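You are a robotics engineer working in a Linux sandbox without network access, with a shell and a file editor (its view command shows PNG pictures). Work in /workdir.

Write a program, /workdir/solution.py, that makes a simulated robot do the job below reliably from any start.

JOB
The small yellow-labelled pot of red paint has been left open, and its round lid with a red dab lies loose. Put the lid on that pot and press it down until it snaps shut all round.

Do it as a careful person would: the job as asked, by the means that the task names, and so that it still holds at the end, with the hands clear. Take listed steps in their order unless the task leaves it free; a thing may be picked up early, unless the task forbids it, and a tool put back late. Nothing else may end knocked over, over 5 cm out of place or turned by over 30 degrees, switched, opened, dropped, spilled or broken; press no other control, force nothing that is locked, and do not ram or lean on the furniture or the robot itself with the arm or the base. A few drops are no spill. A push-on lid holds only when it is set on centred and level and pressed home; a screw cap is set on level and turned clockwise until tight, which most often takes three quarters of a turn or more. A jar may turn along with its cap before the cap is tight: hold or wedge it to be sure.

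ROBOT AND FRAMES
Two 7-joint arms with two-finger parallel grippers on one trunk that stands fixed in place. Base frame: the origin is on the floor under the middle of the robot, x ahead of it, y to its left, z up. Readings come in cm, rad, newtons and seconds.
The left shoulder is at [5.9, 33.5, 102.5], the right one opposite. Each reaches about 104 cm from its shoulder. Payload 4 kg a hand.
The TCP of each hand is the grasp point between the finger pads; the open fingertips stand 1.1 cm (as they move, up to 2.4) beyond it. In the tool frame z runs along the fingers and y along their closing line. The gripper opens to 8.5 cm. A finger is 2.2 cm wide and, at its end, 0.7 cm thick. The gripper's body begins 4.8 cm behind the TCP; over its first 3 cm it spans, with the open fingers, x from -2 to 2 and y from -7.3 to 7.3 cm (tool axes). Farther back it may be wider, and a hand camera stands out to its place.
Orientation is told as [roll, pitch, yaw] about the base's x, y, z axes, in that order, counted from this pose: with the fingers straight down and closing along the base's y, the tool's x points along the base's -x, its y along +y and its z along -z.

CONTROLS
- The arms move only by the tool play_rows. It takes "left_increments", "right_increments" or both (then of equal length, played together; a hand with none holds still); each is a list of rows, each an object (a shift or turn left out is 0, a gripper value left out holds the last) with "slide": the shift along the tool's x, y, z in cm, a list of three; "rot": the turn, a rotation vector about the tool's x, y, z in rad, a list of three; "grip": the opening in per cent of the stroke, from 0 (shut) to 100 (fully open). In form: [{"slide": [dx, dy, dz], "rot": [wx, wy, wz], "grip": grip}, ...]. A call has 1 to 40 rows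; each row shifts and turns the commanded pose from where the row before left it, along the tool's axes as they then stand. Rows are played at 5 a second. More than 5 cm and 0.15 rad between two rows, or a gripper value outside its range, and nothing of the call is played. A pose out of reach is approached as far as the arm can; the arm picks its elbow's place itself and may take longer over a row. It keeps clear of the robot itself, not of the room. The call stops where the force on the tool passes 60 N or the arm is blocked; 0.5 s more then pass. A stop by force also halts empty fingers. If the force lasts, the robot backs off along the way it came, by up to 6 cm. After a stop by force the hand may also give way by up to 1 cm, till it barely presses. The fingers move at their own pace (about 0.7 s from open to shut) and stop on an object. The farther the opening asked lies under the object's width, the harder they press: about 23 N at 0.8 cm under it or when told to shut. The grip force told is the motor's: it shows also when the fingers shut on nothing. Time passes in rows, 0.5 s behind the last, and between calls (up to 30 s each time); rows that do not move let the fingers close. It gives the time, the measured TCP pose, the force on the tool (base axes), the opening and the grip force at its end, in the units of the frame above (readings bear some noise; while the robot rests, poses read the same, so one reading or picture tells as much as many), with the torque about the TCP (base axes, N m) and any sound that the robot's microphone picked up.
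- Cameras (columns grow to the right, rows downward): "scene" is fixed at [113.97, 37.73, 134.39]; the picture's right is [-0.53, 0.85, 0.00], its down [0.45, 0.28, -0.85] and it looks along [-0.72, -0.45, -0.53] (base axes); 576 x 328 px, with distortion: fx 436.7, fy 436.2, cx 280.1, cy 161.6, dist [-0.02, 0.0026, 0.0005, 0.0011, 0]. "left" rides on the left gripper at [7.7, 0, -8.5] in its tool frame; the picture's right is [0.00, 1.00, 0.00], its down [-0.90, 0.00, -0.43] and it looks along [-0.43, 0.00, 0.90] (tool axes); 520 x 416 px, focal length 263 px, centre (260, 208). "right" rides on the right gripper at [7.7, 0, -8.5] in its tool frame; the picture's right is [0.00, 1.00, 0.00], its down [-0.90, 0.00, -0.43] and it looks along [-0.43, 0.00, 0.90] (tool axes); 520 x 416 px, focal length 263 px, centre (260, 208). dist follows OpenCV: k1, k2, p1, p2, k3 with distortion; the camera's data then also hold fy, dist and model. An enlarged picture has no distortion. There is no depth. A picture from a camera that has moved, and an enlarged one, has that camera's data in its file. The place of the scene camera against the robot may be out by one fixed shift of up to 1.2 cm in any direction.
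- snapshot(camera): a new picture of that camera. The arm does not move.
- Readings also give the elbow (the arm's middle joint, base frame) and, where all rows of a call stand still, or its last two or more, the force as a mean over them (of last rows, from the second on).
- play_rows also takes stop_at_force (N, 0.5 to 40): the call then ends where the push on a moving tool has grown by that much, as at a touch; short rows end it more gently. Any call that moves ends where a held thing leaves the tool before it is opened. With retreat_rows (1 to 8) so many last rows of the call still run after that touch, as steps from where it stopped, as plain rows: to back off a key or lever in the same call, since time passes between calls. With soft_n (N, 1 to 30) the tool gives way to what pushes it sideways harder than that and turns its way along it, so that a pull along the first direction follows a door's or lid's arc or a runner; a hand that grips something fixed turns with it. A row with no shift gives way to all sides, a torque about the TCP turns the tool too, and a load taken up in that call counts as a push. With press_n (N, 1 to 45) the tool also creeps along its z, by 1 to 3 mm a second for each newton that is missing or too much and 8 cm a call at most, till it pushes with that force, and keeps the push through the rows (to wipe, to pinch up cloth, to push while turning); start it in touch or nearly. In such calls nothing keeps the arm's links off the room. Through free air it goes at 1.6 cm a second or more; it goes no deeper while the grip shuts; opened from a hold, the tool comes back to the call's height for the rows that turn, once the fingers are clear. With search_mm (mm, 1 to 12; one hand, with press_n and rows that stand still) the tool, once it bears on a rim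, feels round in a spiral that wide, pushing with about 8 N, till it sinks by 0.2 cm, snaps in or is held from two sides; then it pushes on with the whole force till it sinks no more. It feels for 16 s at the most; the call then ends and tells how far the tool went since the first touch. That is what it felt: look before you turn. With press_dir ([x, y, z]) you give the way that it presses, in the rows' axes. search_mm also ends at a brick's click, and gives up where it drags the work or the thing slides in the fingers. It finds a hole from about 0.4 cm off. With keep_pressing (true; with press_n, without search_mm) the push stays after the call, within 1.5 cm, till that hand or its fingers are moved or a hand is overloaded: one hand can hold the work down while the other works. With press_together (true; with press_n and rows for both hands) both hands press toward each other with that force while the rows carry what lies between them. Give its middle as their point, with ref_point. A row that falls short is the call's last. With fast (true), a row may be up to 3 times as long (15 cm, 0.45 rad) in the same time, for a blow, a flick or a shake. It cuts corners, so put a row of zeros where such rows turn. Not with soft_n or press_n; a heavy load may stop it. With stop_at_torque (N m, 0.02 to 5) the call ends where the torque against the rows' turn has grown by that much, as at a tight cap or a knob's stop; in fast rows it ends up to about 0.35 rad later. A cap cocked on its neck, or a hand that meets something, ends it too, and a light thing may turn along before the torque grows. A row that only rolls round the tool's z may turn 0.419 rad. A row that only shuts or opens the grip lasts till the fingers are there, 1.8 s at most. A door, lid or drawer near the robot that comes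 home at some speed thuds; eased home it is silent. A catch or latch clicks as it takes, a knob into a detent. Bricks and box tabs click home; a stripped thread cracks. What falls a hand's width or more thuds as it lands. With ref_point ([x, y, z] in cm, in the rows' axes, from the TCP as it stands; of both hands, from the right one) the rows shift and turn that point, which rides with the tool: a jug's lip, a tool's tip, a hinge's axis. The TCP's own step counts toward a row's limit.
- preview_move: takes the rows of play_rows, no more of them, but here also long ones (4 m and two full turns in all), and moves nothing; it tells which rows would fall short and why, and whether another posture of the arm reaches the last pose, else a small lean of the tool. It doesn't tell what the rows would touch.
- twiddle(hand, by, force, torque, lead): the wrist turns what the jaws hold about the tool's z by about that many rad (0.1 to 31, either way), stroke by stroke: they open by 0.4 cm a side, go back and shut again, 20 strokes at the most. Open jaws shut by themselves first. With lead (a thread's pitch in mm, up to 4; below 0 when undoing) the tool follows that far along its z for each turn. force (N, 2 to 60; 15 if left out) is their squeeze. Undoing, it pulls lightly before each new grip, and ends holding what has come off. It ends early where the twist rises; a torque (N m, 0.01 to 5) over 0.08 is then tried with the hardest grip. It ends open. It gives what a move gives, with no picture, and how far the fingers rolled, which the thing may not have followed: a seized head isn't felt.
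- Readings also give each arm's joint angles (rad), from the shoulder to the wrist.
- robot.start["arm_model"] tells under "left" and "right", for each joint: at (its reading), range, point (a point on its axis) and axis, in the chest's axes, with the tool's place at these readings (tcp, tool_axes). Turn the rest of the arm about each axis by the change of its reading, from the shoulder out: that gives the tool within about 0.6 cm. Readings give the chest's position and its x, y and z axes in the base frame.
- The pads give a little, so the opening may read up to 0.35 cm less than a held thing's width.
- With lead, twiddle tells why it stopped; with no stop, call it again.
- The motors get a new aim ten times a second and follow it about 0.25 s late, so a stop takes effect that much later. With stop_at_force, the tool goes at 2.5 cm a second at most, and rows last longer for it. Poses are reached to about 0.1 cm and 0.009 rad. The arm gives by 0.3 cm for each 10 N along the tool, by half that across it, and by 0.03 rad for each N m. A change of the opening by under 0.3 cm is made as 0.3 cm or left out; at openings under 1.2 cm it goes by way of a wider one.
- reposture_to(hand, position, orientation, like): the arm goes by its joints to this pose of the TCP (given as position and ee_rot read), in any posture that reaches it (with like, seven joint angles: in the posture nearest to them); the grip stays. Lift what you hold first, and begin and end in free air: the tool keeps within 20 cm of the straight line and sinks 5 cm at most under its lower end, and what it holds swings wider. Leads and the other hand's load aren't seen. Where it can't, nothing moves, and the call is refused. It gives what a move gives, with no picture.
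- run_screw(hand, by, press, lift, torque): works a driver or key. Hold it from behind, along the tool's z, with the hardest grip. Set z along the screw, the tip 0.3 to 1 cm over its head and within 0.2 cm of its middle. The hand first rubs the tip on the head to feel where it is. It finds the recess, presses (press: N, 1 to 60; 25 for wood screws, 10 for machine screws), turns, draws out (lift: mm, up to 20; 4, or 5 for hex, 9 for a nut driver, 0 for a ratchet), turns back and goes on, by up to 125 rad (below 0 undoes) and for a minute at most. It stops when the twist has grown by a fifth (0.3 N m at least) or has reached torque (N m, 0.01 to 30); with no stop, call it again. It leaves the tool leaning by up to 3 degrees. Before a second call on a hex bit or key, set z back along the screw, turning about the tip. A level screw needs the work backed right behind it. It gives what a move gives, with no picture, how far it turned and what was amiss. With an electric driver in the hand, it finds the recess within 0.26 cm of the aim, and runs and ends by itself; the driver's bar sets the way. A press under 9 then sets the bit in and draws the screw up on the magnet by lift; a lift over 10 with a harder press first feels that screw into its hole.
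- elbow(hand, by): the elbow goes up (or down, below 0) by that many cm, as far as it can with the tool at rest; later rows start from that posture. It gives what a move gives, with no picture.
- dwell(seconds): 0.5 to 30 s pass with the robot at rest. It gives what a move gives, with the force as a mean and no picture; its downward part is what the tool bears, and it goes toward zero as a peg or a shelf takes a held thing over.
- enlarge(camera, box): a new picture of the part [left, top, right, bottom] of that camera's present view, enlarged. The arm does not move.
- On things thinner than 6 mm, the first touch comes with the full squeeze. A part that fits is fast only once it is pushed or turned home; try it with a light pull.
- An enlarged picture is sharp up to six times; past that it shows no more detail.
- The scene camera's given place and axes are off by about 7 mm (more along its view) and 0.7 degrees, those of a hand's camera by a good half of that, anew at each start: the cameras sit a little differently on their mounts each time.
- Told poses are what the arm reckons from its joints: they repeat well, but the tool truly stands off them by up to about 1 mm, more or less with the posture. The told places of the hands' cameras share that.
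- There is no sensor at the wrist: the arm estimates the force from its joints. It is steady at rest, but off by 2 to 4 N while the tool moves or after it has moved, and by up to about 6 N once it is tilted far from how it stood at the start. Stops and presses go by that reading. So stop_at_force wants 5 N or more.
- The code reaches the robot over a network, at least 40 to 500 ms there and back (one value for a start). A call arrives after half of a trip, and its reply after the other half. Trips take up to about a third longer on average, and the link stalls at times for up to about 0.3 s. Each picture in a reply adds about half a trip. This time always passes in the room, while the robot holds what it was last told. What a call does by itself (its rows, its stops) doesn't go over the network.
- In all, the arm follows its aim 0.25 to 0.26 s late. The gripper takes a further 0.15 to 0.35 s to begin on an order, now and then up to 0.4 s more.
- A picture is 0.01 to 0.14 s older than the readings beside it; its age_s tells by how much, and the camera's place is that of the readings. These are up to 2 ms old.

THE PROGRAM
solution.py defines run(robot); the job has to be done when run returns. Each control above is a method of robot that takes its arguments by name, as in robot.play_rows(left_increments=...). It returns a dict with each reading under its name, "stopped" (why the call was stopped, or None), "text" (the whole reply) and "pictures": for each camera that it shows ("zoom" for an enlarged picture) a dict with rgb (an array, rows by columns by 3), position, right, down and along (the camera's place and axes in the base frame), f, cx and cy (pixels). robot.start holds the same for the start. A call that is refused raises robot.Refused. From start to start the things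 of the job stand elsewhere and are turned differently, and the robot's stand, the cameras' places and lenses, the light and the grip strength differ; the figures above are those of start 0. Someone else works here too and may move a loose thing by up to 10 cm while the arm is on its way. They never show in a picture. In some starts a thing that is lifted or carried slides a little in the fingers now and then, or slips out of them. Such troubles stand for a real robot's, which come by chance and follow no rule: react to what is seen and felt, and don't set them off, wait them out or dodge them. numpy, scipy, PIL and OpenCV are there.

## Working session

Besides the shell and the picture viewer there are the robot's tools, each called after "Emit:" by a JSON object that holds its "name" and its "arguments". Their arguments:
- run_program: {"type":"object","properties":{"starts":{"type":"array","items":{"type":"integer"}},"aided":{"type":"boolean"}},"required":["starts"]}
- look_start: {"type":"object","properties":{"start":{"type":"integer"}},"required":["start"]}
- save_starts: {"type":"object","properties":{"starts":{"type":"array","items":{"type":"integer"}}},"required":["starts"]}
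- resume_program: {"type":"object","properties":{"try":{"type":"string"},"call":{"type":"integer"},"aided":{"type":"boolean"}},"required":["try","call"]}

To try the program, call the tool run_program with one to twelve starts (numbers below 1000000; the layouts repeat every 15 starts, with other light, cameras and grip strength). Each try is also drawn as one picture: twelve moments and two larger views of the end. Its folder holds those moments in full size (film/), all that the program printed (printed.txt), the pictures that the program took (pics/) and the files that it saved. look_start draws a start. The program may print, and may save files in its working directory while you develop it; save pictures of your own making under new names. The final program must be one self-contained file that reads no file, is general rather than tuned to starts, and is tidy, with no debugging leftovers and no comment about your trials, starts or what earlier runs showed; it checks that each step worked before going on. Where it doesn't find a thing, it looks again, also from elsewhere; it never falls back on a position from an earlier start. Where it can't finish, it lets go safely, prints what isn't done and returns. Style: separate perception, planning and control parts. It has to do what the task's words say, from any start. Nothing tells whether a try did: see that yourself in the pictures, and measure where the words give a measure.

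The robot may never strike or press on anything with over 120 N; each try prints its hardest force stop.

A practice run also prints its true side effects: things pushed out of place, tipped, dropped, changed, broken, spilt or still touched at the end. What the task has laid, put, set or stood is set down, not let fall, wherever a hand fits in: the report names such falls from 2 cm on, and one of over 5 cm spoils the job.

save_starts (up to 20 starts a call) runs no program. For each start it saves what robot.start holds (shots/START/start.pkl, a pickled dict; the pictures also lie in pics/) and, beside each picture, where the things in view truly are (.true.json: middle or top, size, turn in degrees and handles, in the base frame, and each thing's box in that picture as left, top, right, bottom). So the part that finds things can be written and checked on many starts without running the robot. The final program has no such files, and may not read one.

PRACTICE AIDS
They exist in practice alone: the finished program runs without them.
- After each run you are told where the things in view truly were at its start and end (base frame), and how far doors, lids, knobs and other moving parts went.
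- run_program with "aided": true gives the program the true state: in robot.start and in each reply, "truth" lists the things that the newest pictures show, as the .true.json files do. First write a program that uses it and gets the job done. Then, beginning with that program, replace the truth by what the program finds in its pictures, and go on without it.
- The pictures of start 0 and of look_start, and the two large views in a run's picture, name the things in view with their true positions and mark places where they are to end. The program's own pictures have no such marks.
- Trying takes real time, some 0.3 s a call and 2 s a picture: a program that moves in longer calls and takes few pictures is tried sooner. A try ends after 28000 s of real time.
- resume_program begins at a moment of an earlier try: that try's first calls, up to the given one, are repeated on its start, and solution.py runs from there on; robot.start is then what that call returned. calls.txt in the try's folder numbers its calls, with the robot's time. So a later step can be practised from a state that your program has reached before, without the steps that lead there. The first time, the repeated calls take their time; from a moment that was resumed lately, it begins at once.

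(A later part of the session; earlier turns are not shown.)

```bash
cd /workdir && ls && ls dev src && wc -l src/* && cat src/a_head.py src/b_perc.py
```

```text
__pycache__
dev
pics
runs
shots
solution.py
src
start0
dev:
allround.py
base.py
base2.py
bias.py
build.sh
drop.py
evalp.py
evalr.py
fing.py
geom.py
keys.py
keys2.py
lib.py
sheet.py
tip.py
trace.py

src:
a_head.py
b_perc.py
c_plan.py
d_ctrl.py
  114 src/a_head.py
  303 src/b_perc.py
  180 src/c_plan.py
  390 src/d_ctrl.py
  987 total
"""Put the loose lid on the open pot of red paint and press it until it snaps shut.

Lengths are in cm, angles in rad and forces in N, in the robot's base frame unless said otherwise.
"""
from dataclasses import dataclass

import cv2
import numpy as np
from scipy.ndimage import gaussian_filter1d, maximum_filter
from scipy.optimize import least_squares
from scipy.spatial.transform import Rotation

UP = np.array([0.0, 0.0, 1.0])

# The lid and the pot. A ring is a circular edge: its radius and its height over the top face.
LID_RADIUS, LID_HEIGHT = 3.5, 0.8
POT_RADIUS, POT_HEIGHT = 3.6, 5.8
LID_RINGS = ((3.54, -0.16), (3.39, 0.0), (2.985, 0.0), (2.79, -0.3))
POT_RINGS = ((3.77, -0.15), (3.445, -0.08))
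WORK_HEIGHT = 79.0  # both are searched for within 9 cm of this height

# The hand.
OPEN_GAP = 8.5
PAD_HALF_WIDTH = 1.1
CAMERA = np.array([7.7, 0.0, -8.5])  # in the tool's frame
TIP_OPEN, TIP_ON_LID, TIP_SHUT = 1.1, 1.62, 2.4  # how far the fingertips stand beyond the TCP


class Setback(Exception):
    """A step did not work; it is worth looking again and starting over."""


class Impasse(Exception):
    """The job cannot be finished."""


def length(vector):
    return float(np.linalg.norm(vector))


def unit(vector):
    return np.asarray(vector, float) / length(vector)


def flat(vector):
    """The horizontal part of a vector."""
    return np.asarray(vector, float) * [1.0, 1.0, 0.0]


def turn(rotation_vector):
    return Rotation.from_rotvec(rotation_vector).as_matrix()


def turn_from_up(normal):
    """The smallest rotation that takes the vertical to this direction."""
    axis = np.cross(UP, normal)
    size = length(axis)
    return np.eye(3) if size < 1e-9 else turn(axis / size * np.arctan2(size, normal[2]))


@dataclass
class Pose:
    """Where a tool is: its TCP, and its x, y and z axes as columns."""
    position: np.ndarray
    axes: np.ndarray

    def shifted(self, shift):
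        return Pose(self.position + shift, self.axes)

    def to_tool(self, disc):
        return Disc((disc.centre - self.position) @ self.axes, disc.normal @ self.axes)

    def to_base(self, disc):
        return Disc(self.position + self.axes @ disc.centre, self.axes @ disc.normal)


@dataclass
class Disc:
    """The top face of the lid or of the pot's rim, and how much of its edges a picture bore out."""
    centre: np.ndarray
    normal: np.ndarray
    support: float = 0.0

    @property
    def tilt(self):
        return float(np.arccos(np.clip(self.normal[2], -1.0, 1.0)))

    @property
    def foot(self):
        """The middle of the underside, if this is the lid."""
        return self.centre - LID_HEIGHT * self.normal

    @property
    def lowest(self):
        """The height of the lowest point, if this is the lid."""
        return self.foot[2] - LID_RADIUS * np.sin(self.tilt)

    def tipped(self, x, y):
        """A normal that slopes off this one by so much along the disc's own x and y."""
        return turn_from_up(self.normal) @ unit([x, y, 1.0])

    def points(self, x, y, height=0.0):
        local = np.stack(np.broadcast_arrays(x, y, height), axis=-1)
        return self.centre + local @ turn_from_up(self.normal).T

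    def polar(self, radii, angles, height=0.0):
        """Points on circles round the middle, as angles by radii by 3."""
        return self.points(np.outer(np.cos(angles), radii), np.outer(np.sin(angles), radii), height)


def level_disc(centre):
    return Disc(np.asarray(centre, float), UP)


# ---------------------------------------------------------------------------------------------
# Perception
# ---------------------------------------------------------------------------------------------

ANGLES = np.linspace(0.0, 2 * np.pi, 120, endpoint=False)


class View:
    """A picture and its camera. `mount` corrects the told pose: a shift and a turn in its axes."""

    def __init__(self, picture, mount=np.zeros(6)):
        self.rgb = np.asarray(picture["rgb"], np.float32)
        told = np.stack([picture["right"], picture["down"], picture["along"]], axis=1)
        told = Rotation.from_matrix(told).as_matrix()
        self.position = np.asarray(picture["position"], float) + told @ mount[:3]
        self.axes = told @ turn(mount[3:])
        self.focal = np.array([picture["f"], picture.get("fy", picture["f"])])
        self.middle = np.array([picture["cx"], picture["cy"]]) - 0.5
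        self.radial = np.asarray(picture.get("dist", [0.0, 0.0]), float)[:2]
        self.size = np.array(self.rgb.shape[1::-1])

    def project(self, points):
        local = (points - self.position) @ self.axes
        ideal = np.clip(local[..., :2] / np.maximum(local[..., 2:], 1e-3), -1.5, 1.5)
        square = (ideal ** 2).sum(axis=-1, keepdims=True)
        return self.middle + self.focal * ideal * (1 + square * (self.radial[0] + square * self.radial[1]))

    def shows(self, points):
        pixels = self.project(points)
        return ((pixels >= 0) & (pixels <= self.size - 1)).all(axis=-1)

    def colours(self, points, blur=0.0):
        """The colours at a two-dimensional array of points."""
        image = cv2.GaussianBlur(self.rgb, (0, 0), blur) if blur > 0.4 else self.rgb
        return cv2.remap(image, self.project(points).astype(np.float32), None, cv2.INTER_LINEAR,
                         borderMode=cv2.BORDER_REPLICATE)

    def shade(self, points):
        """The logarithm of the brightness at a two-dimensional array of points."""
        return np.log(self.colours(points).mean(axis=-1) + 20.0)

    def pixels_per_cm(self, point):
        return self.focal[0] / max((point - self.position) @ self.axes[:, 2], 1.0)

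    def onto(self, points, centre, normal):
        """Where the lines of sight through these points meet a plane."""
        sight = points - self.position
        return self.position + sight * (((centre - self.position) @ normal) / (sight @ normal))[..., None]


def redness(colours):
    """About 0.6 on red paint; at or under 0 on grey, yellow and wood."""
    red, green, blue = np.moveaxis(colours, -1, 0)
    return (red - green - np.abs(green - blue)) / (red + 20.0)


def saturation(colours):
    return np.ptp(colours, axis=-1) / (colours.max(axis=-1) + 20.0)


def finger_outline(gap):
    """Points on the outline of the open pads as the hand camera sees it, with directions that
    lead off the pads there (tool axes)."""
    points, outward = [], []
    for side in (-1.0, 1.0):
        face = side * gap / 2
        for thickness in np.linspace(0.12, 0.5, 6):
            points.append([PAD_HALF_WIDTH - 0.11, face + side * thickness, TIP_OPEN - 0.19])
            outward.append([0.78, 0.0, 0.63])
        for across in np.linspace(-0.45, 0.45, 8):
            points.append([across, face, TIP_OPEN])
            outward.append([0.0, -side, 0.0])
        for back in np.linspace(0.8, 2.8, 10):
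            points.append([-PAD_HALF_WIDTH, face, TIP_OPEN - back])
            outward.append([0.0, -side, 0.0])
    return np.array(points), np.array(outward)


def calibrate_mount(view, tool, gap):
    """How a hand camera sits off its told pose, from where it sees its own open fingers.

    Returns the correction for a View, or None where the fingers do not stand out.
    """
    local, outward = finger_outline(gap)
    points, outward = tool.position + local @ tool.axes.T, outward @ tool.axes.T

    def as_seen(where, mount):
        """Where the uncorrected view shows these points if the camera has that correction."""
        return view.position + ((where - view.position) @ view.axes - mount[:3]) @ turn(mount[3:]) @ view.axes.T

    def misses(mount):
        return ((as_seen(points, mount) - edges) * across).sum(axis=1)

    shifts = np.stack(np.meshgrid(*[np.arange(-1.4, 1.41, 0.1)] * 3), axis=-1).reshape(-1, 3)
    shifted = points - (shifts @ view.axes.T)[:, None]
    contrast = np.clip(view.shade(shifted + 0.08 * outward) - view.shade(shifted - 0.08 * outward), -0.6, 0.6)
    mount = np.r_[shifts[contrast.mean(axis=1).argmax()], np.zeros(3)]
    prior = np.array([0.02, 0.02, 0.02, 20.0, 20.0, 1.4])
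    for span in (0.25, 0.15, 0.08):
        offsets = np.arange(-span, span, 0.005)
        lines = as_seen(points, mount)[:, None] + outward[:, None] * offsets[:, None]
        steps = gaussian_filter1d(view.shade(lines), 4.0, axis=1, order=1)
        edges = lines[np.arange(len(lines)), steps.argmax(axis=1)]
        sight = edges - view.position
        across = np.cross(sight, np.cross(outward, sight))
        across /= np.linalg.norm(across, axis=1, keepdims=True)
        mount = least_squares(lambda m: np.r_[misses(m), prior * m], mount, loss="soft_l1", f_scale=0.01).x
    on_edge = (np.abs(misses(mount)) < 0.03) & (steps.max(axis=1) > 0.015)
    return mount if on_edge.mean() > 0.75 else None


def ring_peaks(view, rings, plane, half_width, resolution, scales, count):
    """Discs near a plane whose rings run along edges in the picture, the best first.

    The picture is redrawn square to the plane; a scale is a disc's apparent size there, and so
    tells how much nearer to the camera it lies.
    """
    ticks = np.arange(-half_width, half_width, 1.0 / resolution)
    grid = plane.points(*np.meshgrid(ticks, ticks))
    patch = view.colours(grid, blur=0.5 * view.pixels_per_cm(plane.centre) / resolution)
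    gx = cv2.Sobel(patch, -1, 1, 0, scale=1 / 8)
    gy = cv2.Sobel(patch, -1, 0, 1, scale=1 / 8)
    weight = view.shows(grid) / ((gx ** 2 + gy ** 2).sum(axis=-1) + 80.0)
    straight = ((gx ** 2 - gy ** 2).sum(axis=-1) * weight).astype(np.float32)
    slanted = ((2 * gx * gy).sum(axis=-1) * weight).astype(np.float32)

    eye = (view.position - plane.centre) @ turn_from_up(plane.normal)
    scores = []
    for scale in scales:
        reach = int(scale * (rings[0][0] + 0.4) * resolution) + 3
        x, y = np.meshgrid(*[np.arange(-reach, reach + 1) / resolution] * 2)
        kernel = np.zeros(x.shape, complex)
        for radius, height in rings:
            rise = scale * height / eye[2]
            offset = (x + rise * eye[0]) + 1j * (y + rise * eye[1])
            band = np.exp(-0.5 * ((np.abs(offset) - scale * radius * (1 + rise)) * resolution / 0.7) ** 2)
            kernel += band * np.exp(2j * np.angle(offset)) / (band.sum() * len(rings))
        scores.append(cv2.filter2D(straight, -1, kernel.real, borderType=cv2.BORDER_CONSTANT)
                      + cv2.filter2D(slanted, -1, kernel.imag, borderType=cv2.BORDER_CONSTANT))
    best, scale_index = np.max(scores, axis=0), np.argmax(scores, axis=0)
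    rows, columns = np.nonzero((best == maximum_filter(best, int(2 * resolution))) & (best > 0.15))
    order = np.argsort(-best[rows, columns])[:count]
    return [Disc(view.position + (grid[r, c] - view.position) / scales[scale_index[r, c]], plane.normal, best[r, c])
            for r, c in zip(rows[order], columns[order])]


def ring_edges(view, disc, ring, span, paint_inside):
    """The edge nearest to a ring at each angle, and its strength (1 is clear)."""
    radius, height = ring
    step = 0.33 / view.pixels_per_cm(disc.centre)
    count = int(span / step) + 8
    offsets = np.arange(-count, count + 1) * step
    points = disc.polar(radius + offsets, ANGLES, height)
    colours = view.colours(points)
    if paint_inside:
        slope = -150.0 * gaussian_filter1d(np.clip(redness(colours), 0.0, 0.5), 2.5, axis=1, order=1)
    else:
        colours = gaussian_filter1d(colours, 0.6, axis=0, mode="wrap")
        slope = np.linalg.norm(gaussian_filter1d(colours, 2.5, axis=1, order=1), axis=-1)
    peaks = (slope == maximum_filter(slope, (1, 3))) & (np.abs(offsets) <= span + step)
    chosen = (peaks * slope * np.exp(-0.5 * (offsets / span) ** 2)).argmax(axis=1)
    index = np.arange(len(ANGLES)), chosen
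    return points[index], np.clip(slope[index] / 2.0, 0.0, 1.0) * peaks[index] * view.shows(points[index])


def fit_disc(view, rings, guess, spans, may_tilt=False):
    """Moves a disc until its rings lie on the picture's edges."""
    def disc_of(x):
        return Disc(x[:3], guess.tipped(*x[3:]) if may_tilt else guess.normal)

    def misses(x):
        disc = disc_of(x)
        result = []
        for (radius, height), (points, _) in zip(rings, edges):
            middle = disc.centre + height * disc.normal
            result.append(np.linalg.norm(view.onto(points, middle, disc.normal) - middle, axis=1) - radius)
        return np.array(result)

    x = np.r_[guess.centre, 0.0, 0.0] if may_tilt else guess.centre
    pixel = 1.0 / view.pixels_per_cm(guess.centre)
    for span in spans:
        edges = [ring_edges(view, disc_of(x), ring, max(span, 1.2 * pixel), ring is POT_RINGS[1]) for ring in rings]
        strength = np.array([s for _, s in edges])
        start = x
        x = least_squares(lambda v: np.r_[(misses(v) * strength).ravel(), 0.01 * (v - start)], x,
                          loss="soft_l1", f_scale=max(0.15 * span, 0.3 * pixel)).x
    disc = disc_of(x)
    disc.support = float((strength * (np.abs(misses(x)) < max(0.025, 0.7 * pixel))).mean())
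    return disc


def looks_like_lid(view, disc):
    """A red dab on bare metal."""
    face = view.colours(disc.polar(np.linspace(0.2, 2.5, 14), ANGLES, -0.3))
    flange = view.colours(disc.polar(np.linspace(3.05, 3.3, 3), ANGLES))
    dab = redness(face) > 0.12
    return (0.08 < dab.mean() < 0.85 and (dab | (saturation(face) < 0.35)).mean() > 0.85
            and ((saturation(flange) < 0.35) & (redness(flange) < 0.15)).mean() > 0.8)


def looks_like_open_pot(view, disc):
    """Red (or glare) up to a metal rim, over a yellow label wherever the wall is in sight."""
    mouth = view.colours(disc.polar(np.linspace(0.3, 3.15, 14), ANGLES))
    paint = redness(mouth) > 0.25
    if paint[:, -3:].mean() < 0.6 or (paint | (mouth[..., 0] > 200)).mean() < 0.9:
        return False
    if (redness(view.colours(disc.polar([3.65], ANGLES))) > 0.3).mean() > 0.3:
        return False
    eye = view.position - disc.centre
    if np.arctan2(np.hypot(*eye[:2]), eye[2]) < 0.45:
        return True
    facing = np.arctan2(eye[1], eye[0]) + np.linspace(-0.8, 0.8, 24)
    wall = view.colours(disc.polar(np.full(6, POT_RADIUS), facing, -np.linspace(1.5, 4.5, 6)))
    return ((redness(wall) < 0.15) & (wall[..., 1] > 1.3 * wall[..., 2])).mean() > 0.25


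def spot(view, rings, looks_right, around, half_width):
    """The level disc of this kind that a wide picture shows best near a place, or None."""
    peaks = ring_peaks(view, rings, level_disc(around), half_width, 7.0, np.geomspace(0.74, 1.4, 24), 12)
    for peak in peaks:
        disc = fit_disc(view, rings, peak, (0.3, 0.15))
        if disc.support > 0.4 and abs(disc.centre[2] - WORK_HEIGHT) < 9.0 and looks_right(view, disc):
            return disc
    return None


def spot_lid(view, around, half_width=40.0):
    return spot(view, LID_RINGS[::2], looks_like_lid, around, half_width)


def spot_pot(view, around, half_width=40.0):
    return spot(view, POT_RINGS, looks_like_open_pot, around, half_width)


def spot_leaning_lid(view, pot):
    """The lid where it leans on the pot or on something near it with its face in sight, or None."""
    def plausible(disc):
        return abs(disc.lowest - (pot.centre[2] - POT_HEIGHT)) < 2.5 and looks_like_lid(view, disc)

    around = pot.centre - 0.5 * POT_HEIGHT * UP
    normals = [turn(angle * UP) @ [np.sin(tilt), 0.0, np.cos(tilt)]
               for tilt in (0.3, 0.6, 0.9, 1.2, 1.5) for angle in ANGLES[::6]]
    peaks = [peak for normal in normals if normal @ unit(view.position - around) > 0.45
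             for peak in ring_peaks(view, LID_RINGS[::2], Disc(around, normal), 15.0, 6.0,
                                    np.geomspace(0.8, 1.6, 18), 6) if plausible(peak)]
    discs = [fit_disc(view, LID_RINGS[::2], peak, (0.3, 0.2, 0.15), may_tilt=True)
             for peak in sorted(peaks, key=lambda peak: -peak.support)[:12]]
    return max(filter(plausible, discs), key=lambda disc: disc.support, default=None)


def measure_pot(view, guess):
    """The pot's rim, from an enlarged picture of it, or None."""
    for peak in ring_peaks(view, POT_RINGS, guess, 7.0, 16.0, np.geomspace(0.86, 1.16, 21), 2):
        disc = fit_disc(view, POT_RINGS, peak, (0.25, 0.12, 0.06, 0.05))
        if disc.support > 0.5 and looks_like_open_pot(view, disc):
            return disc
    return None


def measure_lid(view, guess):
    """The lid and its tilt, from an enlarged picture of it, or None."""
    leanings = [guess.normal] + [guess.tipped(0.2 * np.cos(a), 0.2 * np.sin(a)) for a in ANGLES[::20]]
    best = None
    for normal in leanings:
        for peak in ring_peaks(view, LID_RINGS, Disc(guess.centre, normal), 6.5, 20.0,
                               np.geomspace(0.88, 1.14, 21), 1):
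            disc = fit_disc(view, LID_RINGS, peak, (0.12, 0.08, 0.07, 0.05, 0.04), may_tilt=True)
            if looks_like_lid(view, disc) and (best is None or disc.support > best.support):
                best = disc
        if best is not None and best.support > 0.8 and length(best.normal - guess.normal) < 0.06:
            break
    return best if best is not None and best.support > 0.6 else None


def behind(view, points, centre, normal, radius):
    """Whether the lines of sight through these points pass through a disc."""
    return np.linalg.norm(view.onto(points, centre, normal) - centre, axis=-1) < radius


def measure_rim_under(view, lid, pot):
    """The rim, from as much of its dark outer edge as shows beside the lid, or None."""
    (radius, height), (lid_radius, lid_height) = POT_RINGS[0], LID_RINGS[0]
    spokes = level_disc(np.zeros(3)).polar([1.0], ANGLES)[:, 0]
    centre = pot.centre
    for span, step in ((1.0, 0.05), (0.08, 0.01)):
        centres = level_disc(centre).points(*np.meshgrid(*[np.arange(-span, span + 1e-6, step)] * 2)).reshape(-1, 3)
        edge = (centres + height * UP)[:, None] + radius * spokes
        contrast = np.clip(view.shade(edge + 0.04 * spokes) - view.shade(edge - 0.04 * spokes), -0.6, 0.6)
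        contrast[behind(view, edge, lid.centre + lid_height * lid.normal, lid.normal, lid_radius + 0.04)] = 0.0
        scores = contrast.mean(axis=1)
        centre = centres[scores.argmax()]
    return Disc(centre, UP, scores.max()) if scores.max() > 0.12 else None


def paint_shows_beside(view, lid, pot):
    """Whether paint is in sight round the lid where this pot would show none."""
    points = pot.polar(np.linspace(4.0, 7.5, 15), ANGLES)
    free = view.shows(points) & ~behind(view, points, lid.centre, lid.normal, LID_RADIUS + 0.2)
    for depth in np.linspace(0.0, POT_HEIGHT, 5):
        free &= ~behind(view, points, pot.centre - depth * UP, UP, POT_RADIUS + 0.35)
    return (free & (redness(view.colours(points)) > 0.3)).mean() > 0.01
```

```bash
cd /workdir && cat src/c_plan.py src/d_ctrl.py
```

```text
# ---------------------------------------------------------------------------------------------
# Planning
# ---------------------------------------------------------------------------------------------

LEANS = np.arange(0.36, 1.11, 0.02)  # of the fingers from the vertical; leaning adds reach
SWINGS = (0.0, 0.25, -0.25, 0.5, -0.5, 0.8, -0.8, 1.1, -1.1, 1.5, -1.5)  # off the arm's own heading
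SURVEY_PLACES = ((78.0, 0.0), (78.0, 25.0), (78.0, -25.0), (62.0, 0.0), (95.0, 0.0))  # cover the reach
CARRY_GAP = 1.8  # between the carried lid and the rim
PINCH_HEIGHT = 0.08  # of the fingertips' lower edge over the lid's foot

# The hand as boxes in the tool's frame: x from and to, half the width along y, z from and to.
HAND_BOXES = ((-1.1, 1.1, 5.2, -2.0, TIP_ON_LID), (-2.0, 2.0, 6.5, -4.8, -2.0), (-2.0, 2.0, 7.3, -7.8, -4.8),
              (-4.5, 4.5, 7.3, -20.0, -7.8), (4.5, 10.0, 4.5, -11.0, -7.0))
HAND_POINTS = np.concatenate([np.mgrid[x0:x1:5j, -y:y:11j, z0:z1:7j].reshape(3, -1).T
                              for x0, x1, y, z0, z1 in HAND_BOXES])


def ahead(heading):
    return np.array([np.cos(heading), np.sin(heading), 0.0])


def hand_axes(heading, lean):
    """Fingers that point down, lean toward a heading and close level, with the camera uppermost."""
    return turn(heading * UP) @ turn([0.0, -lean, 0.0]) @ np.diag([1.0, -1.0, -1.0])


def edge_at(point, axes, tip):
    """The pose that has the lower edge of the fingertips at a point."""
    return Pose(point - axes @ [-PAD_HALF_WIDTH, 0.0, tip], axes)


class Arm:
    """What one arm can reach."""

    def __init__(self, start, side):
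        model = start["arm_model"][side]
        shoulder, elbow, wrist = np.array(model["point"])[[1, 3, 5]]
        self.shoulder = start["chest position"] + shoulder @ np.array(start["chest axes"])
        self.span = length(elbow - shoulder) + length(wrist - elbow)
        self.hand_length = length(model["tcp"] - wrist)
        self.roll_sense = np.sign(np.array(model["axis"][6]) @ np.array(model["tool_axes"])[:, 2])

    def heading(self, point):
        return float(np.arctan2(*(point - self.shoulder)[1::-1]))

    def reaches(self, pose, spare=2.5):
        return length(pose.position - self.hand_length * pose.axes[:, 2] - self.shoulder) < self.span - spare

    def pointing_at(self, point, tip, least_lean=0.0):
        """The most upright pose in reach with the fingertips at a point, else the most leaning one."""
        leans = np.maximum(LEANS, least_lean)
        poses = [edge_at(point, hand_axes(self.heading(point), lean), tip) for lean in leans]
        return next((pose for pose in poses if self.reaches(pose)), poses[-1])

    def press_direction(self, point):
        """The way the arm gives under a load; an aim moved this way pushes straight down."""
        line = unit(point - self.shoulder)
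        return unit(line[2] * line - UP)

    def parking_place(self):
        return self.shoulder + [36.0, 4.5 * np.sign(self.shoulder[1]), 3.5]


def survey_pose(arm, place):
    """High and short of a place, for a wide picture of it."""
    point = np.array([*place[:2], WORK_HEIGHT + 21.0])
    return arm.pointing_at(point - 19.0 * ahead(arm.heading(point)), TIP_OPEN, least_lean=0.55)


def side_view_pose(arm, pot):
    """Low and short of the pot, for a picture of what lies or leans before it."""
    return arm.pointing_at(pot.centre + 3.0 * UP - 17.0 * ahead(arm.heading(pot.centre)), TIP_OPEN, least_lean=0.95)


def viewing_pose(arm, lid, pot):
    """Over the lid, clear of the pot, for a close picture."""
    height = max(lid.centre[2] + 5.0, pot.centre[2] + 2.5)
    return arm.pointing_at(flat(lid.centre) + height * UP - 2.0 * ahead(arm.heading(lid.centre)), TIP_OPEN)


def carry_height(pot):
    """A height of the TCP at which the fingers and a held lid pass over the pot."""
    return pot.centre[2] + CARRY_GAP + 1.9


def at_height(pose, height):
    return pose.shifted((height - pose.position[2]) * UP)


def clears(pose, pot):
    """Whether the open hand can come straight down to this pose beside the pot."""
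    points = pose.position + HAND_POINTS @ pose.axes.T - pot.centre
    return not ((points[:, 2] < -0.3) & (np.hypot(points[:, 0], points[:, 1]) < POT_RADIUS + 1.0)).any()


def alike(grasp, other):
    return length(grasp.position - other.position) < 2.5 and abs(grasp.axes[:, 1] @ other.axes[:, 1]) > np.cos(0.4)


def plan_grasp(arm, lid, pot, failed):
    """How this arm best pinches the lid to set it on the pot, unlike any grasp that has failed.

    Returns how awkward that is (infinite where it cannot be done) and the pose.
    """
    least, best = np.inf, None
    for swing in SWINGS:
        heading = arm.heading(lid.centre) + swing
        for lean in LEANS[LEANS + 0.4 * abs(swing) < least]:
            # The corner of each pad that overlaps the lid's side comes to lie on its widest line.
            edge = lid.points(*(-0.3 / np.tan(2 * lean) * ahead(heading)[:2]), PINCH_HEIGHT - LID_HEIGHT)
            grasp = edge_at(edge, turn_from_up(lid.normal) @ hand_axes(heading, lean), TIP_ON_LID)
            hover = edge_at(pot.centre + CARRY_GAP * UP, hand_axes(arm.heading(pot.centre), lean), TIP_ON_LID)
            if (all(arm.reaches(pose) for pose in (grasp, at_height(grasp, carry_height(pot)), hover))
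                    and clears(grasp, pot) and not any(alike(grasp, other) for other in failed)):
                least, best = lean + 0.4 * abs(swing), grasp
                break
    return least, best


def plan_leaning_grasp(arm, lid, pot):
    """As plan_grasp, for a lid that leans steeply: from before its face, across its level diameter."""
    heading = float(np.arctan2(-lid.normal[1], -lid.normal[0]))
    for lean in (0.8, 0.95, 1.1):
        axes = hand_axes(heading, lean)
        grasp = Pose((lid.centre + lid.foot) / 2 - 0.7 * axes[:, 2], axes)
        if arm.reaches(grasp) and arm.reaches(at_height(grasp, carry_height(pot) + 2.0)):
            return 0.2 * abs(heading - arm.heading(lid.centre)), grasp
    return np.inf, None


def levelling_lean(held):
    """The lean at which a held lid (in the tool's frame) lies level."""
    return float(np.arctan2(held.normal[0], -held.normal[2]))


def over_pot(arm, held, pot):
    """The pose that carries the held lid level and centred over the pot."""
    axes = hand_axes(arm.heading(pot.centre), levelling_lean(held))
    axes = turn_from_up(axes @ held.normal).T @ axes
    return Pose(pot.centre + CARRY_GAP * UP - axes @ held.foot, axes)


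def short_of_pot(arm, held, pot):
    """The carrying pose nearest to the pot from which the camera sees its rim past the lid."""
    pose, forward = over_pot(arm, held, pot), ahead(arm.heading(pot.centre))
    eye = pose.position + pose.axes @ CAMERA
    sight = pose.to_base(held).centre + LID_RADIUS * forward - eye
    hidden = eye + sight * (pot.centre[2] - eye[2]) / sight[2]
    return pose.shifted(-((hidden - pot.centre) @ forward + POT_RADIUS + 0.7) * forward)


def set_down_pose(arm, held, pot):
    """As deep in the pot's mouth as the lid goes before it or the fingers would touch."""
    pose = over_pot(arm, held, pot)
    edge = pose.position + pose.axes @ [-PAD_HALF_WIDTH, 0.0, TIP_ON_LID]
    return pose.shifted(-min(CARRY_GAP + 0.25, edge[2] - pot.centre[2] - 0.05) * UP)


def off_centre(lid, pot):
    """The shift that would centre the lid on the pot."""
    return flat(pot.centre - lid.centre + 0.5 * LID_HEIGHT * lid.normal)


def rests_on(lid, pot):
    return length(off_centre(lid, pot)) < POT_RADIUS + 0.5 and lid.centre[2] > pot.centre[2] - 1.0


def within_drag_range(lid, pot):
    """Whether the lid lies on the pot so near its middle that it need not be picked up again."""
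    return rests_on(lid, pot) and length(off_centre(lid, pot)) < 1.3


def drag_point(lid, pot):
    """Where a finger can drag the lid to the middle: its centre, or the side that rides on the rim."""
    shift = off_centre(lid, pot)
    if length(shift) < 0.3 and lid.tilt < 0.05:
        return lid.centre
    return lid.points(*(-unit(shift)[:2] * min(3.0, 3.45 - length(shift))))


# ---------------------------------------------------------------------------------------------
# Control
# ---------------------------------------------------------------------------------------------

ATTEMPTS = 12
TOUCH_FORCE = 6.0
PRESS_FORCES = (20.0, 22.0, 24.0, 26.0)
CENTRED, LEVEL = 0.13, 0.05  # how near the lid has to lie to the middle and to level for a press
STEEP = 0.4  # a lid that leans by more is laid flat before it is taken to the pot


class Link:
    """Passes calls on to the robot and listens in each reply for the lid's snap."""

    def __init__(self, robot):
        self.robot = robot
        self.start = robot.start
        self.heard_snap = False

    def call(self, control, **arguments):
        try:
            reply = getattr(self.robot, control)(**arguments)
        except self.robot.Refused as refusal:
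            raise Setback(f"{control} was refused: {refusal}") from refusal
        self.heard_snap |= any(line.startswith("heard") and "snap" in line for line in reply["text"].splitlines())
        return reply

    def picture(self, camera):
        return self.call("snapshot", camera=camera)["pictures"][camera]


class Hand:
    """Moves one hand and looks through its camera."""

    def __init__(self, link, side):
        self.link, self.side = link, side
        self.arm = Arm(link.start, side)
        self.readings = link.start
        self.mount = np.zeros(6)

    def read(self, name):
        return self.readings[f"{self.side}_{name}"]

    @property
    def pose(self):
        axes = Rotation.from_euler("xyz", self.read("ee_rot")).as_matrix() @ np.diag([-1.0, 1.0, -1.0])
        return Pose(np.array(self.read("position"), float), axes)

    @property
    def holds_lid(self):
        return -0.5 < self.read("finger_gap") - 2 * LID_RADIUS < 0.12 and self.read("finger_force") > 5.0

    def play(self, rows, **options):
        self.readings = self.link.call("play_rows", **{f"{self.side}_increments": rows}, **options)
        return self.readings["stopped"]

    def rows_to(self, goal, step):
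        """A straight way to a pose, and two rows for the arm to settle."""
        pose = self.pose
        shift, rotation = goal.position - pose.position, Rotation.from_matrix(pose.axes.T @ goal.axes).as_rotvec()
        count = int(np.clip(np.ceil(max(length(shift) / step, length(rotation) / 0.12)), 1, 38))
        return [{"slide": (shift / count @ pose.axes @ turn(rotation * k / count)).tolist(),
                 "rot": (rotation / count).tolist()} for k in range(count)] + [{}, {}]

    def move(self, goal, step=3.0):
        stopped = self.play(self.rows_to(goal, step))
        if stopped or length(self.pose.position - goal.position) > 1.5:
            raise Setback(stopped or f"the {self.side} hand fell short of its goal")

    def feel_toward(self, goal, step=0.3):
        """Moves slowly until the goal or a touch, and tells whether it touched."""
        stopped = self.play(self.rows_to(goal, step), stop_at_force=TOUCH_FORCE)
        if stopped and "force" not in stopped:
            raise Setback(stopped)
        return bool(stopped)

    def rise(self, height):
        if self.pose.position[2] < height - 0.5:
            self.move(at_height(self.pose, height), step=2.0)

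    def travel(self, goal, height):
        """Goes to a pose by way of a safe height."""
        self.rise(height)
        self.move(goal)

    def grip(self, gap):
        self.play([{"grip": 100.0 * gap / OPEN_GAP}, {}, {}])

    def press(self, direction, force):
        self.play([{}] * 6, press_n=force, press_dir=(direction @ self.pose.axes).tolist())

    def drag_to(self, position):
        """Moves sideways under a press, making up for what the arm gives."""
        for _ in range(4):
            remaining = flat(position - self.pose.position)
            if length(remaining) < 0.05:
                break
            self.play(self.rows_to(self.pose.shifted(remaining), 0.25))

    def ease_off(self, direction, force):
        """Ends a press: the aim goes back by as much as the arm gave, and then clear."""
        self.play(self.rows_to(self.pose.shifted(-(2.5 + 0.1 * force) * direction), 1.0))

    def turn_camera_ahead(self):
        """Rolls a hand whose camera is on the robot's side half round, the way its wrist allows."""
        if self.pose.axes[:, 0] @ (self.pose.position - self.arm.shoulder) < 0.0:
            quarter = -np.sign(self.read("joint angles")[6]) * self.arm.roll_sense * np.pi / 2
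            for _ in range(2):
                self.move(Pose(self.pose.position, self.pose.axes @ turn([0.0, 0.0, quarter])))

    def view(self):
        return View(self.link.picture(self.side), self.mount)

    def enlarged(self, view, pixels, mount):
        """An enlarged picture of the part of the present view that has these pixels in it."""
        size = view.size * min(1.0, (np.ptp(pixels, axis=0) / view.size).max())
        corner = np.clip((pixels.min(axis=0) + pixels.max(axis=0) - size) / 2, 0, view.size - size)
        box = [int(edge) for edge in (*corner, *(corner + size))]
        return View(self.link.call("enlarge", camera=self.side, box=box)["pictures"]["zoom"], mount)

    def close_up(self, view, disc):
        return self.enlarged(view, view.project(disc.polar([4.7], ANGLES)[:, 0]), self.mount)

    def calibrate(self):
        """Once, with the fingers open, works out how the camera sits on its mount."""
        if not self.mount.any():
            view, pose, gap = self.view(), self.pose, self.read("finger_gap")
            pixels = view.project(pose.position + finger_outline(gap)[0] @ pose.axes.T)
            mount = calibrate_mount(self.enlarged(view, np.r_[pixels - 25, pixels + 25], self.mount), pose, gap)
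            if mount is not None:
                self.mount = mount


class Job:
    """The steps of the job, each of them checked, and what has been learnt of the lid and the pot."""

    def __init__(self, robot):
        self.link = Link(robot)
        self.hand, self.idle = Hand(self.link, "right"), Hand(self.link, "left")
        self.pot = None
        self.held = None  # the lid in the tool's frame, while it is in the hand
        self.free_place = None  # where the lid first lay
        self.failed_grasps = []

    @property
    def safe_height(self):
        return carry_height(self.pot) if self.pot else WORK_HEIGHT + 15.0

    def go(self, goal):
        self.hand.travel(goal, self.safe_height)

    def begin_with(self, hand):
        """Parks the other hand and brings this one over the table."""
        if hand is not self.hand:
            self.hand, self.idle = hand, self.hand
        self.idle.travel(Pose(self.idle.arm.parking_place(), self.idle.pose.axes), self.safe_height + 3.0)
        hand.turn_camera_ahead()
        self.go(survey_pose(hand.arm, SURVEY_PLACES[0]))

    # Looking

    def viewpoints(self, spot):
        """Moves the hand from viewpoint to viewpoint, and yields the place in view from each."""
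        arm = self.hand.arm
        yield self.hand.pose.position[:2] + [12.0, 0.0]
        if self.pot:
            self.go(side_view_pose(arm, self.pot))
            yield self.pot.centre[:2]
        hint = spot(View(self.link.picture("scene")), np.array([*SURVEY_PLACES[0], WORK_HEIGHT]))
        for place in ((hint.centre[:2],) if hint else ()) + SURVEY_PLACES:
            self.go(survey_pose(arm, place))
            yield place

    def find(self, name, spotters, measure):
        """Searches until a thing that is spotted in a wide picture is borne out by an enlarged one."""
        for place in self.viewpoints(spotters[0]):
            view = self.hand.view()
            for spot in spotters:
                guess = spot(view, np.array([*place, WORK_HEIGHT]))
                found = guess and measure(self.hand.close_up(view, guess), guess)
                if found:
                    return found
        raise Impasse(f"the {name} was not found")

    def find_pot(self):
        return self.find("open pot", [spot_pot], measure_pot)

    def find_lid(self):
        return self.find("lid", [spot_lid, lambda view, _: spot_leaning_lid(view, self.pot)], measure_lid)

    def examine(self, lid):
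        """Measures the lid from above, and the pot anew where it is in sight or under the lid."""
        self.go(viewing_pose(self.hand.arm, lid, self.pot))
        self.hand.calibrate()
        view = self.hand.view()
        spotted = spot_lid(view, lid.centre, 15.0)
        if spotted and length(flat(spotted.centre - lid.centre)) > 1.5:
            lid = spotted
        close_up = self.hand.close_up(view, lid)
        lid = measure_lid(close_up, lid)
        if lid is None:
            raise Setback("the lid is not where it was last seen")
        if rests_on(lid, self.pot):
            self.pot = measure_rim_under(close_up, lid, self.pot) or self.pot
        else:
            self.pot = spot_pot(view, flat(lid.centre) + self.pot.centre[2] * UP, 18.0) or self.pot
        return lid

    # Taking the lid

    def choose_grasp(self, plan):
        """The working hand's grasp by this plan; the other hand takes over where it does far better."""
        effort, grasp = plan(self.hand.arm)
        if plan(self.idle.arm)[0] < effort - 0.25:
            self.begin_with(self.idle)
            raise Setback("the other hand is better placed")
        if grasp is None:
            raise Impasse("neither hand can take the lid where it lies")
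        return grasp

    def approach(self, grasp):
        self.go(at_height(grasp, max(self.safe_height, grasp.position[2] + 2.0)))
        if self.hand.feel_toward(grasp.shifted(2.0 * UP), step=0.5):
            self.failed_grasps.append(grasp)
            raise Setback("something is in the hand's way")

    def pinch(self, grasp, lid):
        hand = self.hand
        if hand.feel_toward(grasp):
            hand.move(hand.pose.shifted(0.55 * UP))
        hand.grip(2 * LID_RADIUS - 1.0)
        if not hand.holds_lid:
            self.failed_grasps.append(grasp)
            raise Setback("the fingers did not close on the lid")
        self.held = hand.pose.to_tool(lid)
        self.held.centre[1] = 0.0

    def pick_up(self, lid):
        grasp = self.choose_grasp(lambda arm: plan_grasp(arm, lid, self.pot, self.failed_grasps))
        self.approach(grasp)
        seen = measure_lid(self.hand.close_up(self.hand.view(), lid), lid)
        if seen is None or length(seen.centre - lid.centre) > 1.0:
            raise Setback("the lid has moved")
        self.pinch(grasp.shifted(seen.centre - lid.centre), seen)

    def lay_flat(self, lid):
        grasp = self.choose_grasp(lambda arm: plan_leaning_grasp(arm, lid, self.pot))
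        self.approach(grasp)
        self.pinch(grasp, lid)
        self.let_go()

    def let_go(self):
        """Frees the hand; a lid that is still in it is first set down where it first lay."""
        hand, height = self.hand, self.safe_height + 2.0
        if self.held and hand.holds_lid:
            above = hand.arm.pointing_at(flat(self.free_place) + (height - 2.0) * UP, TIP_ON_LID,
                                         levelling_lean(self.held))
            hand.travel(above, height)
            hand.feel_toward(at_height(above, self.free_place[2]), step=0.4)
        self.held = None
        hand.grip(OPEN_GAP)
        hand.rise(height)

    # Setting it on the pot

    def carry(self, goal):
        if not self.hand.arm.reaches(goal, spare=1.0):
            raise Setback("the pot is out of reach with the lid held like this")
        self.go(goal)
        if not self.hand.holds_lid:
            raise Setback("the lid slipped out")

    def measure_rim(self):
        """Carries the lid up to the pot and measures its rim, wherever it now stands."""
        for _ in range(4):
            self.carry(short_of_pot(self.hand.arm, self.held, self.pot))
            expected = self.pot
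            seen = measure_pot(self.hand.close_up(self.hand.view(), expected), expected)
            self.pot = seen or self.find_pot()
            if seen and length(seen.centre - expected.centre) < 1.0:
                return
        raise Setback("the pot could not be measured")

    def hover(self):
        """Holds the lid level and centred over the pot, by where it is seen to sit in the fingers."""
        hand = self.hand
        for _ in range(5):
            self.carry(over_pot(hand.arm, self.held, self.pot))
            view, expected = hand.view(), hand.pose.to_base(self.held)
            lid = measure_lid(hand.close_up(view, expected), expected)
            if lid is None:
                raise Setback("the lid does not show in the fingers")
            self.held = hand.pose.to_tool(lid)
            if paint_shows_beside(view, lid, self.pot):
                self.measure_rim()
            elif length(off_centre(lid, self.pot)) < 0.3 and lid.tilt < LEVEL:
                return
        raise Setback("the lid could not be centred over the pot")

    def set_on(self):
        self.measure_rim()
        self.hover()
        goal = set_down_pose(self.hand.arm, self.held, self.pot)
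        if not self.hand.feel_toward(goal.shifted(0.5 * UP)):
            self.hand.feel_toward(goal, step=0.15)
        lid = self.hand.pose.to_base(self.held)
        if lid.foot[2] > self.pot.centre[2] + 0.8:
            raise Setback("the lid met something above the rim")
        self.hand.grip(OPEN_GAP)
        self.held = None
        return lid

    # Pressing it home

    def push(self, point, force, shift=None):
        """Presses down on a point of the lid with the shut fingers, and drags it by a shift if given."""
        hand, down = self.hand, self.hand.arm.press_direction(point)
        start = hand.arm.pointing_at(point - 1.5 * down, TIP_SHUT)
        hand.grip(0.0)
        hand.move(start, step=1.5)
        if not hand.feel_toward(start.shifted(3.2 * down), step=0.2):
            raise Setback("the lid was not felt")
        touch = hand.pose.position
        hand.press(down, force)
        if shift is not None:
            hand.drag_to(touch + shift)
        hand.ease_off(down, force)
        hand.grip(OPEN_GAP)

    def press_home(self, lid):
        """Centres the lid and presses it, until it has been heard to snap and is seen to sit true."""
        presses, tolerance = 0, CENTRED
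        for _ in range(14):
            shift = off_centre(lid, self.pot)
            if presses and self.link.heard_snap and length(shift) < 2 * CENTRED and lid.tilt < LEVEL:
                return
            if not within_drag_range(lid, self.pot) or presses == len(PRESS_FORCES):
                break
            if not self.link.heard_snap and (length(shift) > tolerance or lid.tilt > LEVEL):
                self.push(drag_point(lid, self.pot), TOUCH_FORCE, shift)
                tolerance = CENTRED
            else:
                self.push(lid.centre, PRESS_FORCES[presses])
                presses, tolerance = presses + 1, CENTRED / 3
            lid = self.examine(lid)
        raise Setback("the lid has not snapped shut")

    # The whole job

    def attempt(self):
        self.let_go()
        self.pot = self.pot or self.find_pot()
        lid = self.find_lid()
        if self.free_place is None:
            self.free_place = lid.foot
        if lid.tilt > STEEP and not rests_on(lid, self.pot):
            self.lay_flat(lid)
            lid = self.find_lid()
        lid = self.examine(lid)
        if not within_drag_range(lid, self.pot):
            self.pick_up(lid)
            lid = self.examine(self.set_on())
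        self.press_home(lid)

    def finish(self):
        self.begin_with(self.hand)
        for _ in range(ATTEMPTS):
            try:
                return self.attempt()
            except Setback as setback:
                print(f"Starting over: {setback}.")
        raise Impasse(f"{ATTEMPTS} attempts failed")

    def withdraw(self):
        self.let_go()
        self.go(survey_pose(self.hand.arm, SURVEY_PLACES[0]))


def run(robot):
    job = Job(robot)
    try:
        job.finish()
        print("Done: the lid was heard to snap, and sits centred and level on the pot.")
    except (Setback, Impasse) as trouble:
        print(f"Not done: the lid is not shut on the pot, because {trouble}.")
    try:
        job.withdraw()
    except Setback as trouble:
        print(f"The hand could not withdraw: {trouble}.")
```

```bash
cd /workdir && cat dev/build.sh dev/trace.py dev/drop.py dev/lib.py; ls runs | tail -30
```

```text
#!/bin/bash
# build.sh [extra dev files...]
cd /workdir && cat src/a_head.py src/b_perc.py src/c_plan.py src/d_ctrl.py "$@" > solution.py && python3 -m py_compile solution.py && wc -l solution.py


# ---- development trace ----
import pickle as _pk, sys as _sys, time as _time
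_LOG=open('trace.txt','w'); _T={}; _REC=[]
np.set_printoptions(precision=2,suppress=True,floatmode='fixed',linewidth=200)
def _log(*a): print(*a,file=_LOG,flush=True)
_call=Link.call; _N=[0]
def _traced(self,control,**kw):
    r=_call(self,control,**kw); _N[0]+=1
    for t in r.get('truth',[]) or []:
        if t['name'].startswith('red paint pot'): _T['lid' if t['name'].endswith('lid') else 'pot']=t
    f=_sys._getframe(1); names=[]
    while f and f.f_code.co_name!='run': names.append(f.f_code.co_name); f=f.f_back
    names=[n for n in names if n not in('play','picture','attempt','finish','travel','_w')]
    o='%d %s'%(_N[0],'<'.join(names[:4]))
    if control=='play_rows':
        s='left' if 'left_increments' in kw else 'right'
        o+=' %s p%s rot%s F%s gap %.2f/%.0f'%(s[0],r[s+'_position'],r[s+'_ee_rot'],r[s+'_force'],r[s+'_finger_gap'],r[s+'_finger_force'])
        if r['stopped']: o+=' STOP '+r['stopped'][25:62]
    o+=' '.join(' '+l.upper() for l in r['text'].split('\n') if l.startswith('heard'))
    if _T: o+=' | '+' '.join('%s %s/%s'%(k,v['centre'],v['tilt']) for k,v in _T.items())
    _log(o); return r
Link.call=_traced
def _wrap(name):
    fn=globals()[name]
    def _w(*a,**k):
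        t0=_time.process_time(); r=fn(*a,**k); o='      %s %.1fs '%(name,_time.process_time()-t0)
        if isinstance(r,Disc):
            o+='%s tilt %.1f s%.2f'%(r.centre,np.degrees(r.tilt),r.support)
            k='lid' if 'lid' in name else 'pot'
            if k in _T: o+=' err %s'%((r.centre-0.4*r.normal if k=='lid' else r.centre-2.9*UP)-_T[k]['centre'])
        else: o+=str(r)
        _log(o); return r
    globals()[name]=_w
for _n in('spot_lid','spot_leaning_lid','spot_pot','measure_lid','measure_pot','measure_rim_under','paint_shows_beside','calibrate_mount'): _wrap(_n)


_hover=Job.hover; _done=[]
def _drop(self):
    if _done: return _hover(self)
    _done.append(1); off=np.random.default_rng(int(self.link.start['pictures']['scene']['rgb'].sum())).uniform(3.2,6.8)
    self.carry(over_pot(self.hand.arm,self.held,self.pot).shifted(-off*ahead(self.hand.arm.heading(self.pot.centre))))
    self.hand.grip(OPEN_GAP); self.hand.view(); _log('--- dropped',off,_T['lid'],_T['pot']['centre']); print('drop %.1f'%off,_T['lid']['centre'],_T['lid']['tilt'])
    raise Setback('dropped')
Job.hover=_drop
import pickle,glob,time,sys,json
from PIL import Image
exec(''.join(open('/workdir/src/'+f).read() for f in('a_head.py','b_perc.py','c_plan.py','d_ctrl.py')))
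np.set_printoptions(precision=2,suppress=True,floatmode='fixed',sign=' ',linewidth=200)
def load(f):
    f=f[:-4] if f.endswith('.png') else f
    p=json.load(open(f+'.json')); p={k:np.array(v) if isinstance(v,list) else v for k,v in p.items()}; p['rgb']=np.array(Image.open(f+'.png').convert('RGB')); return p
013_start106
013_start107
013_start108
013_start109
013_start110
013_start111
013_start112
013_start113
014_start114
014_start115
015_start120
015_start121
015_start122
015_start123
015_start124
015_start125
015_start126
015_start127
015_start128
015_start129
015_start130
015_start131
016_start130
016_start135
016_start136
016_start137
016_start138
016_start139
016_start140
016_start141
```

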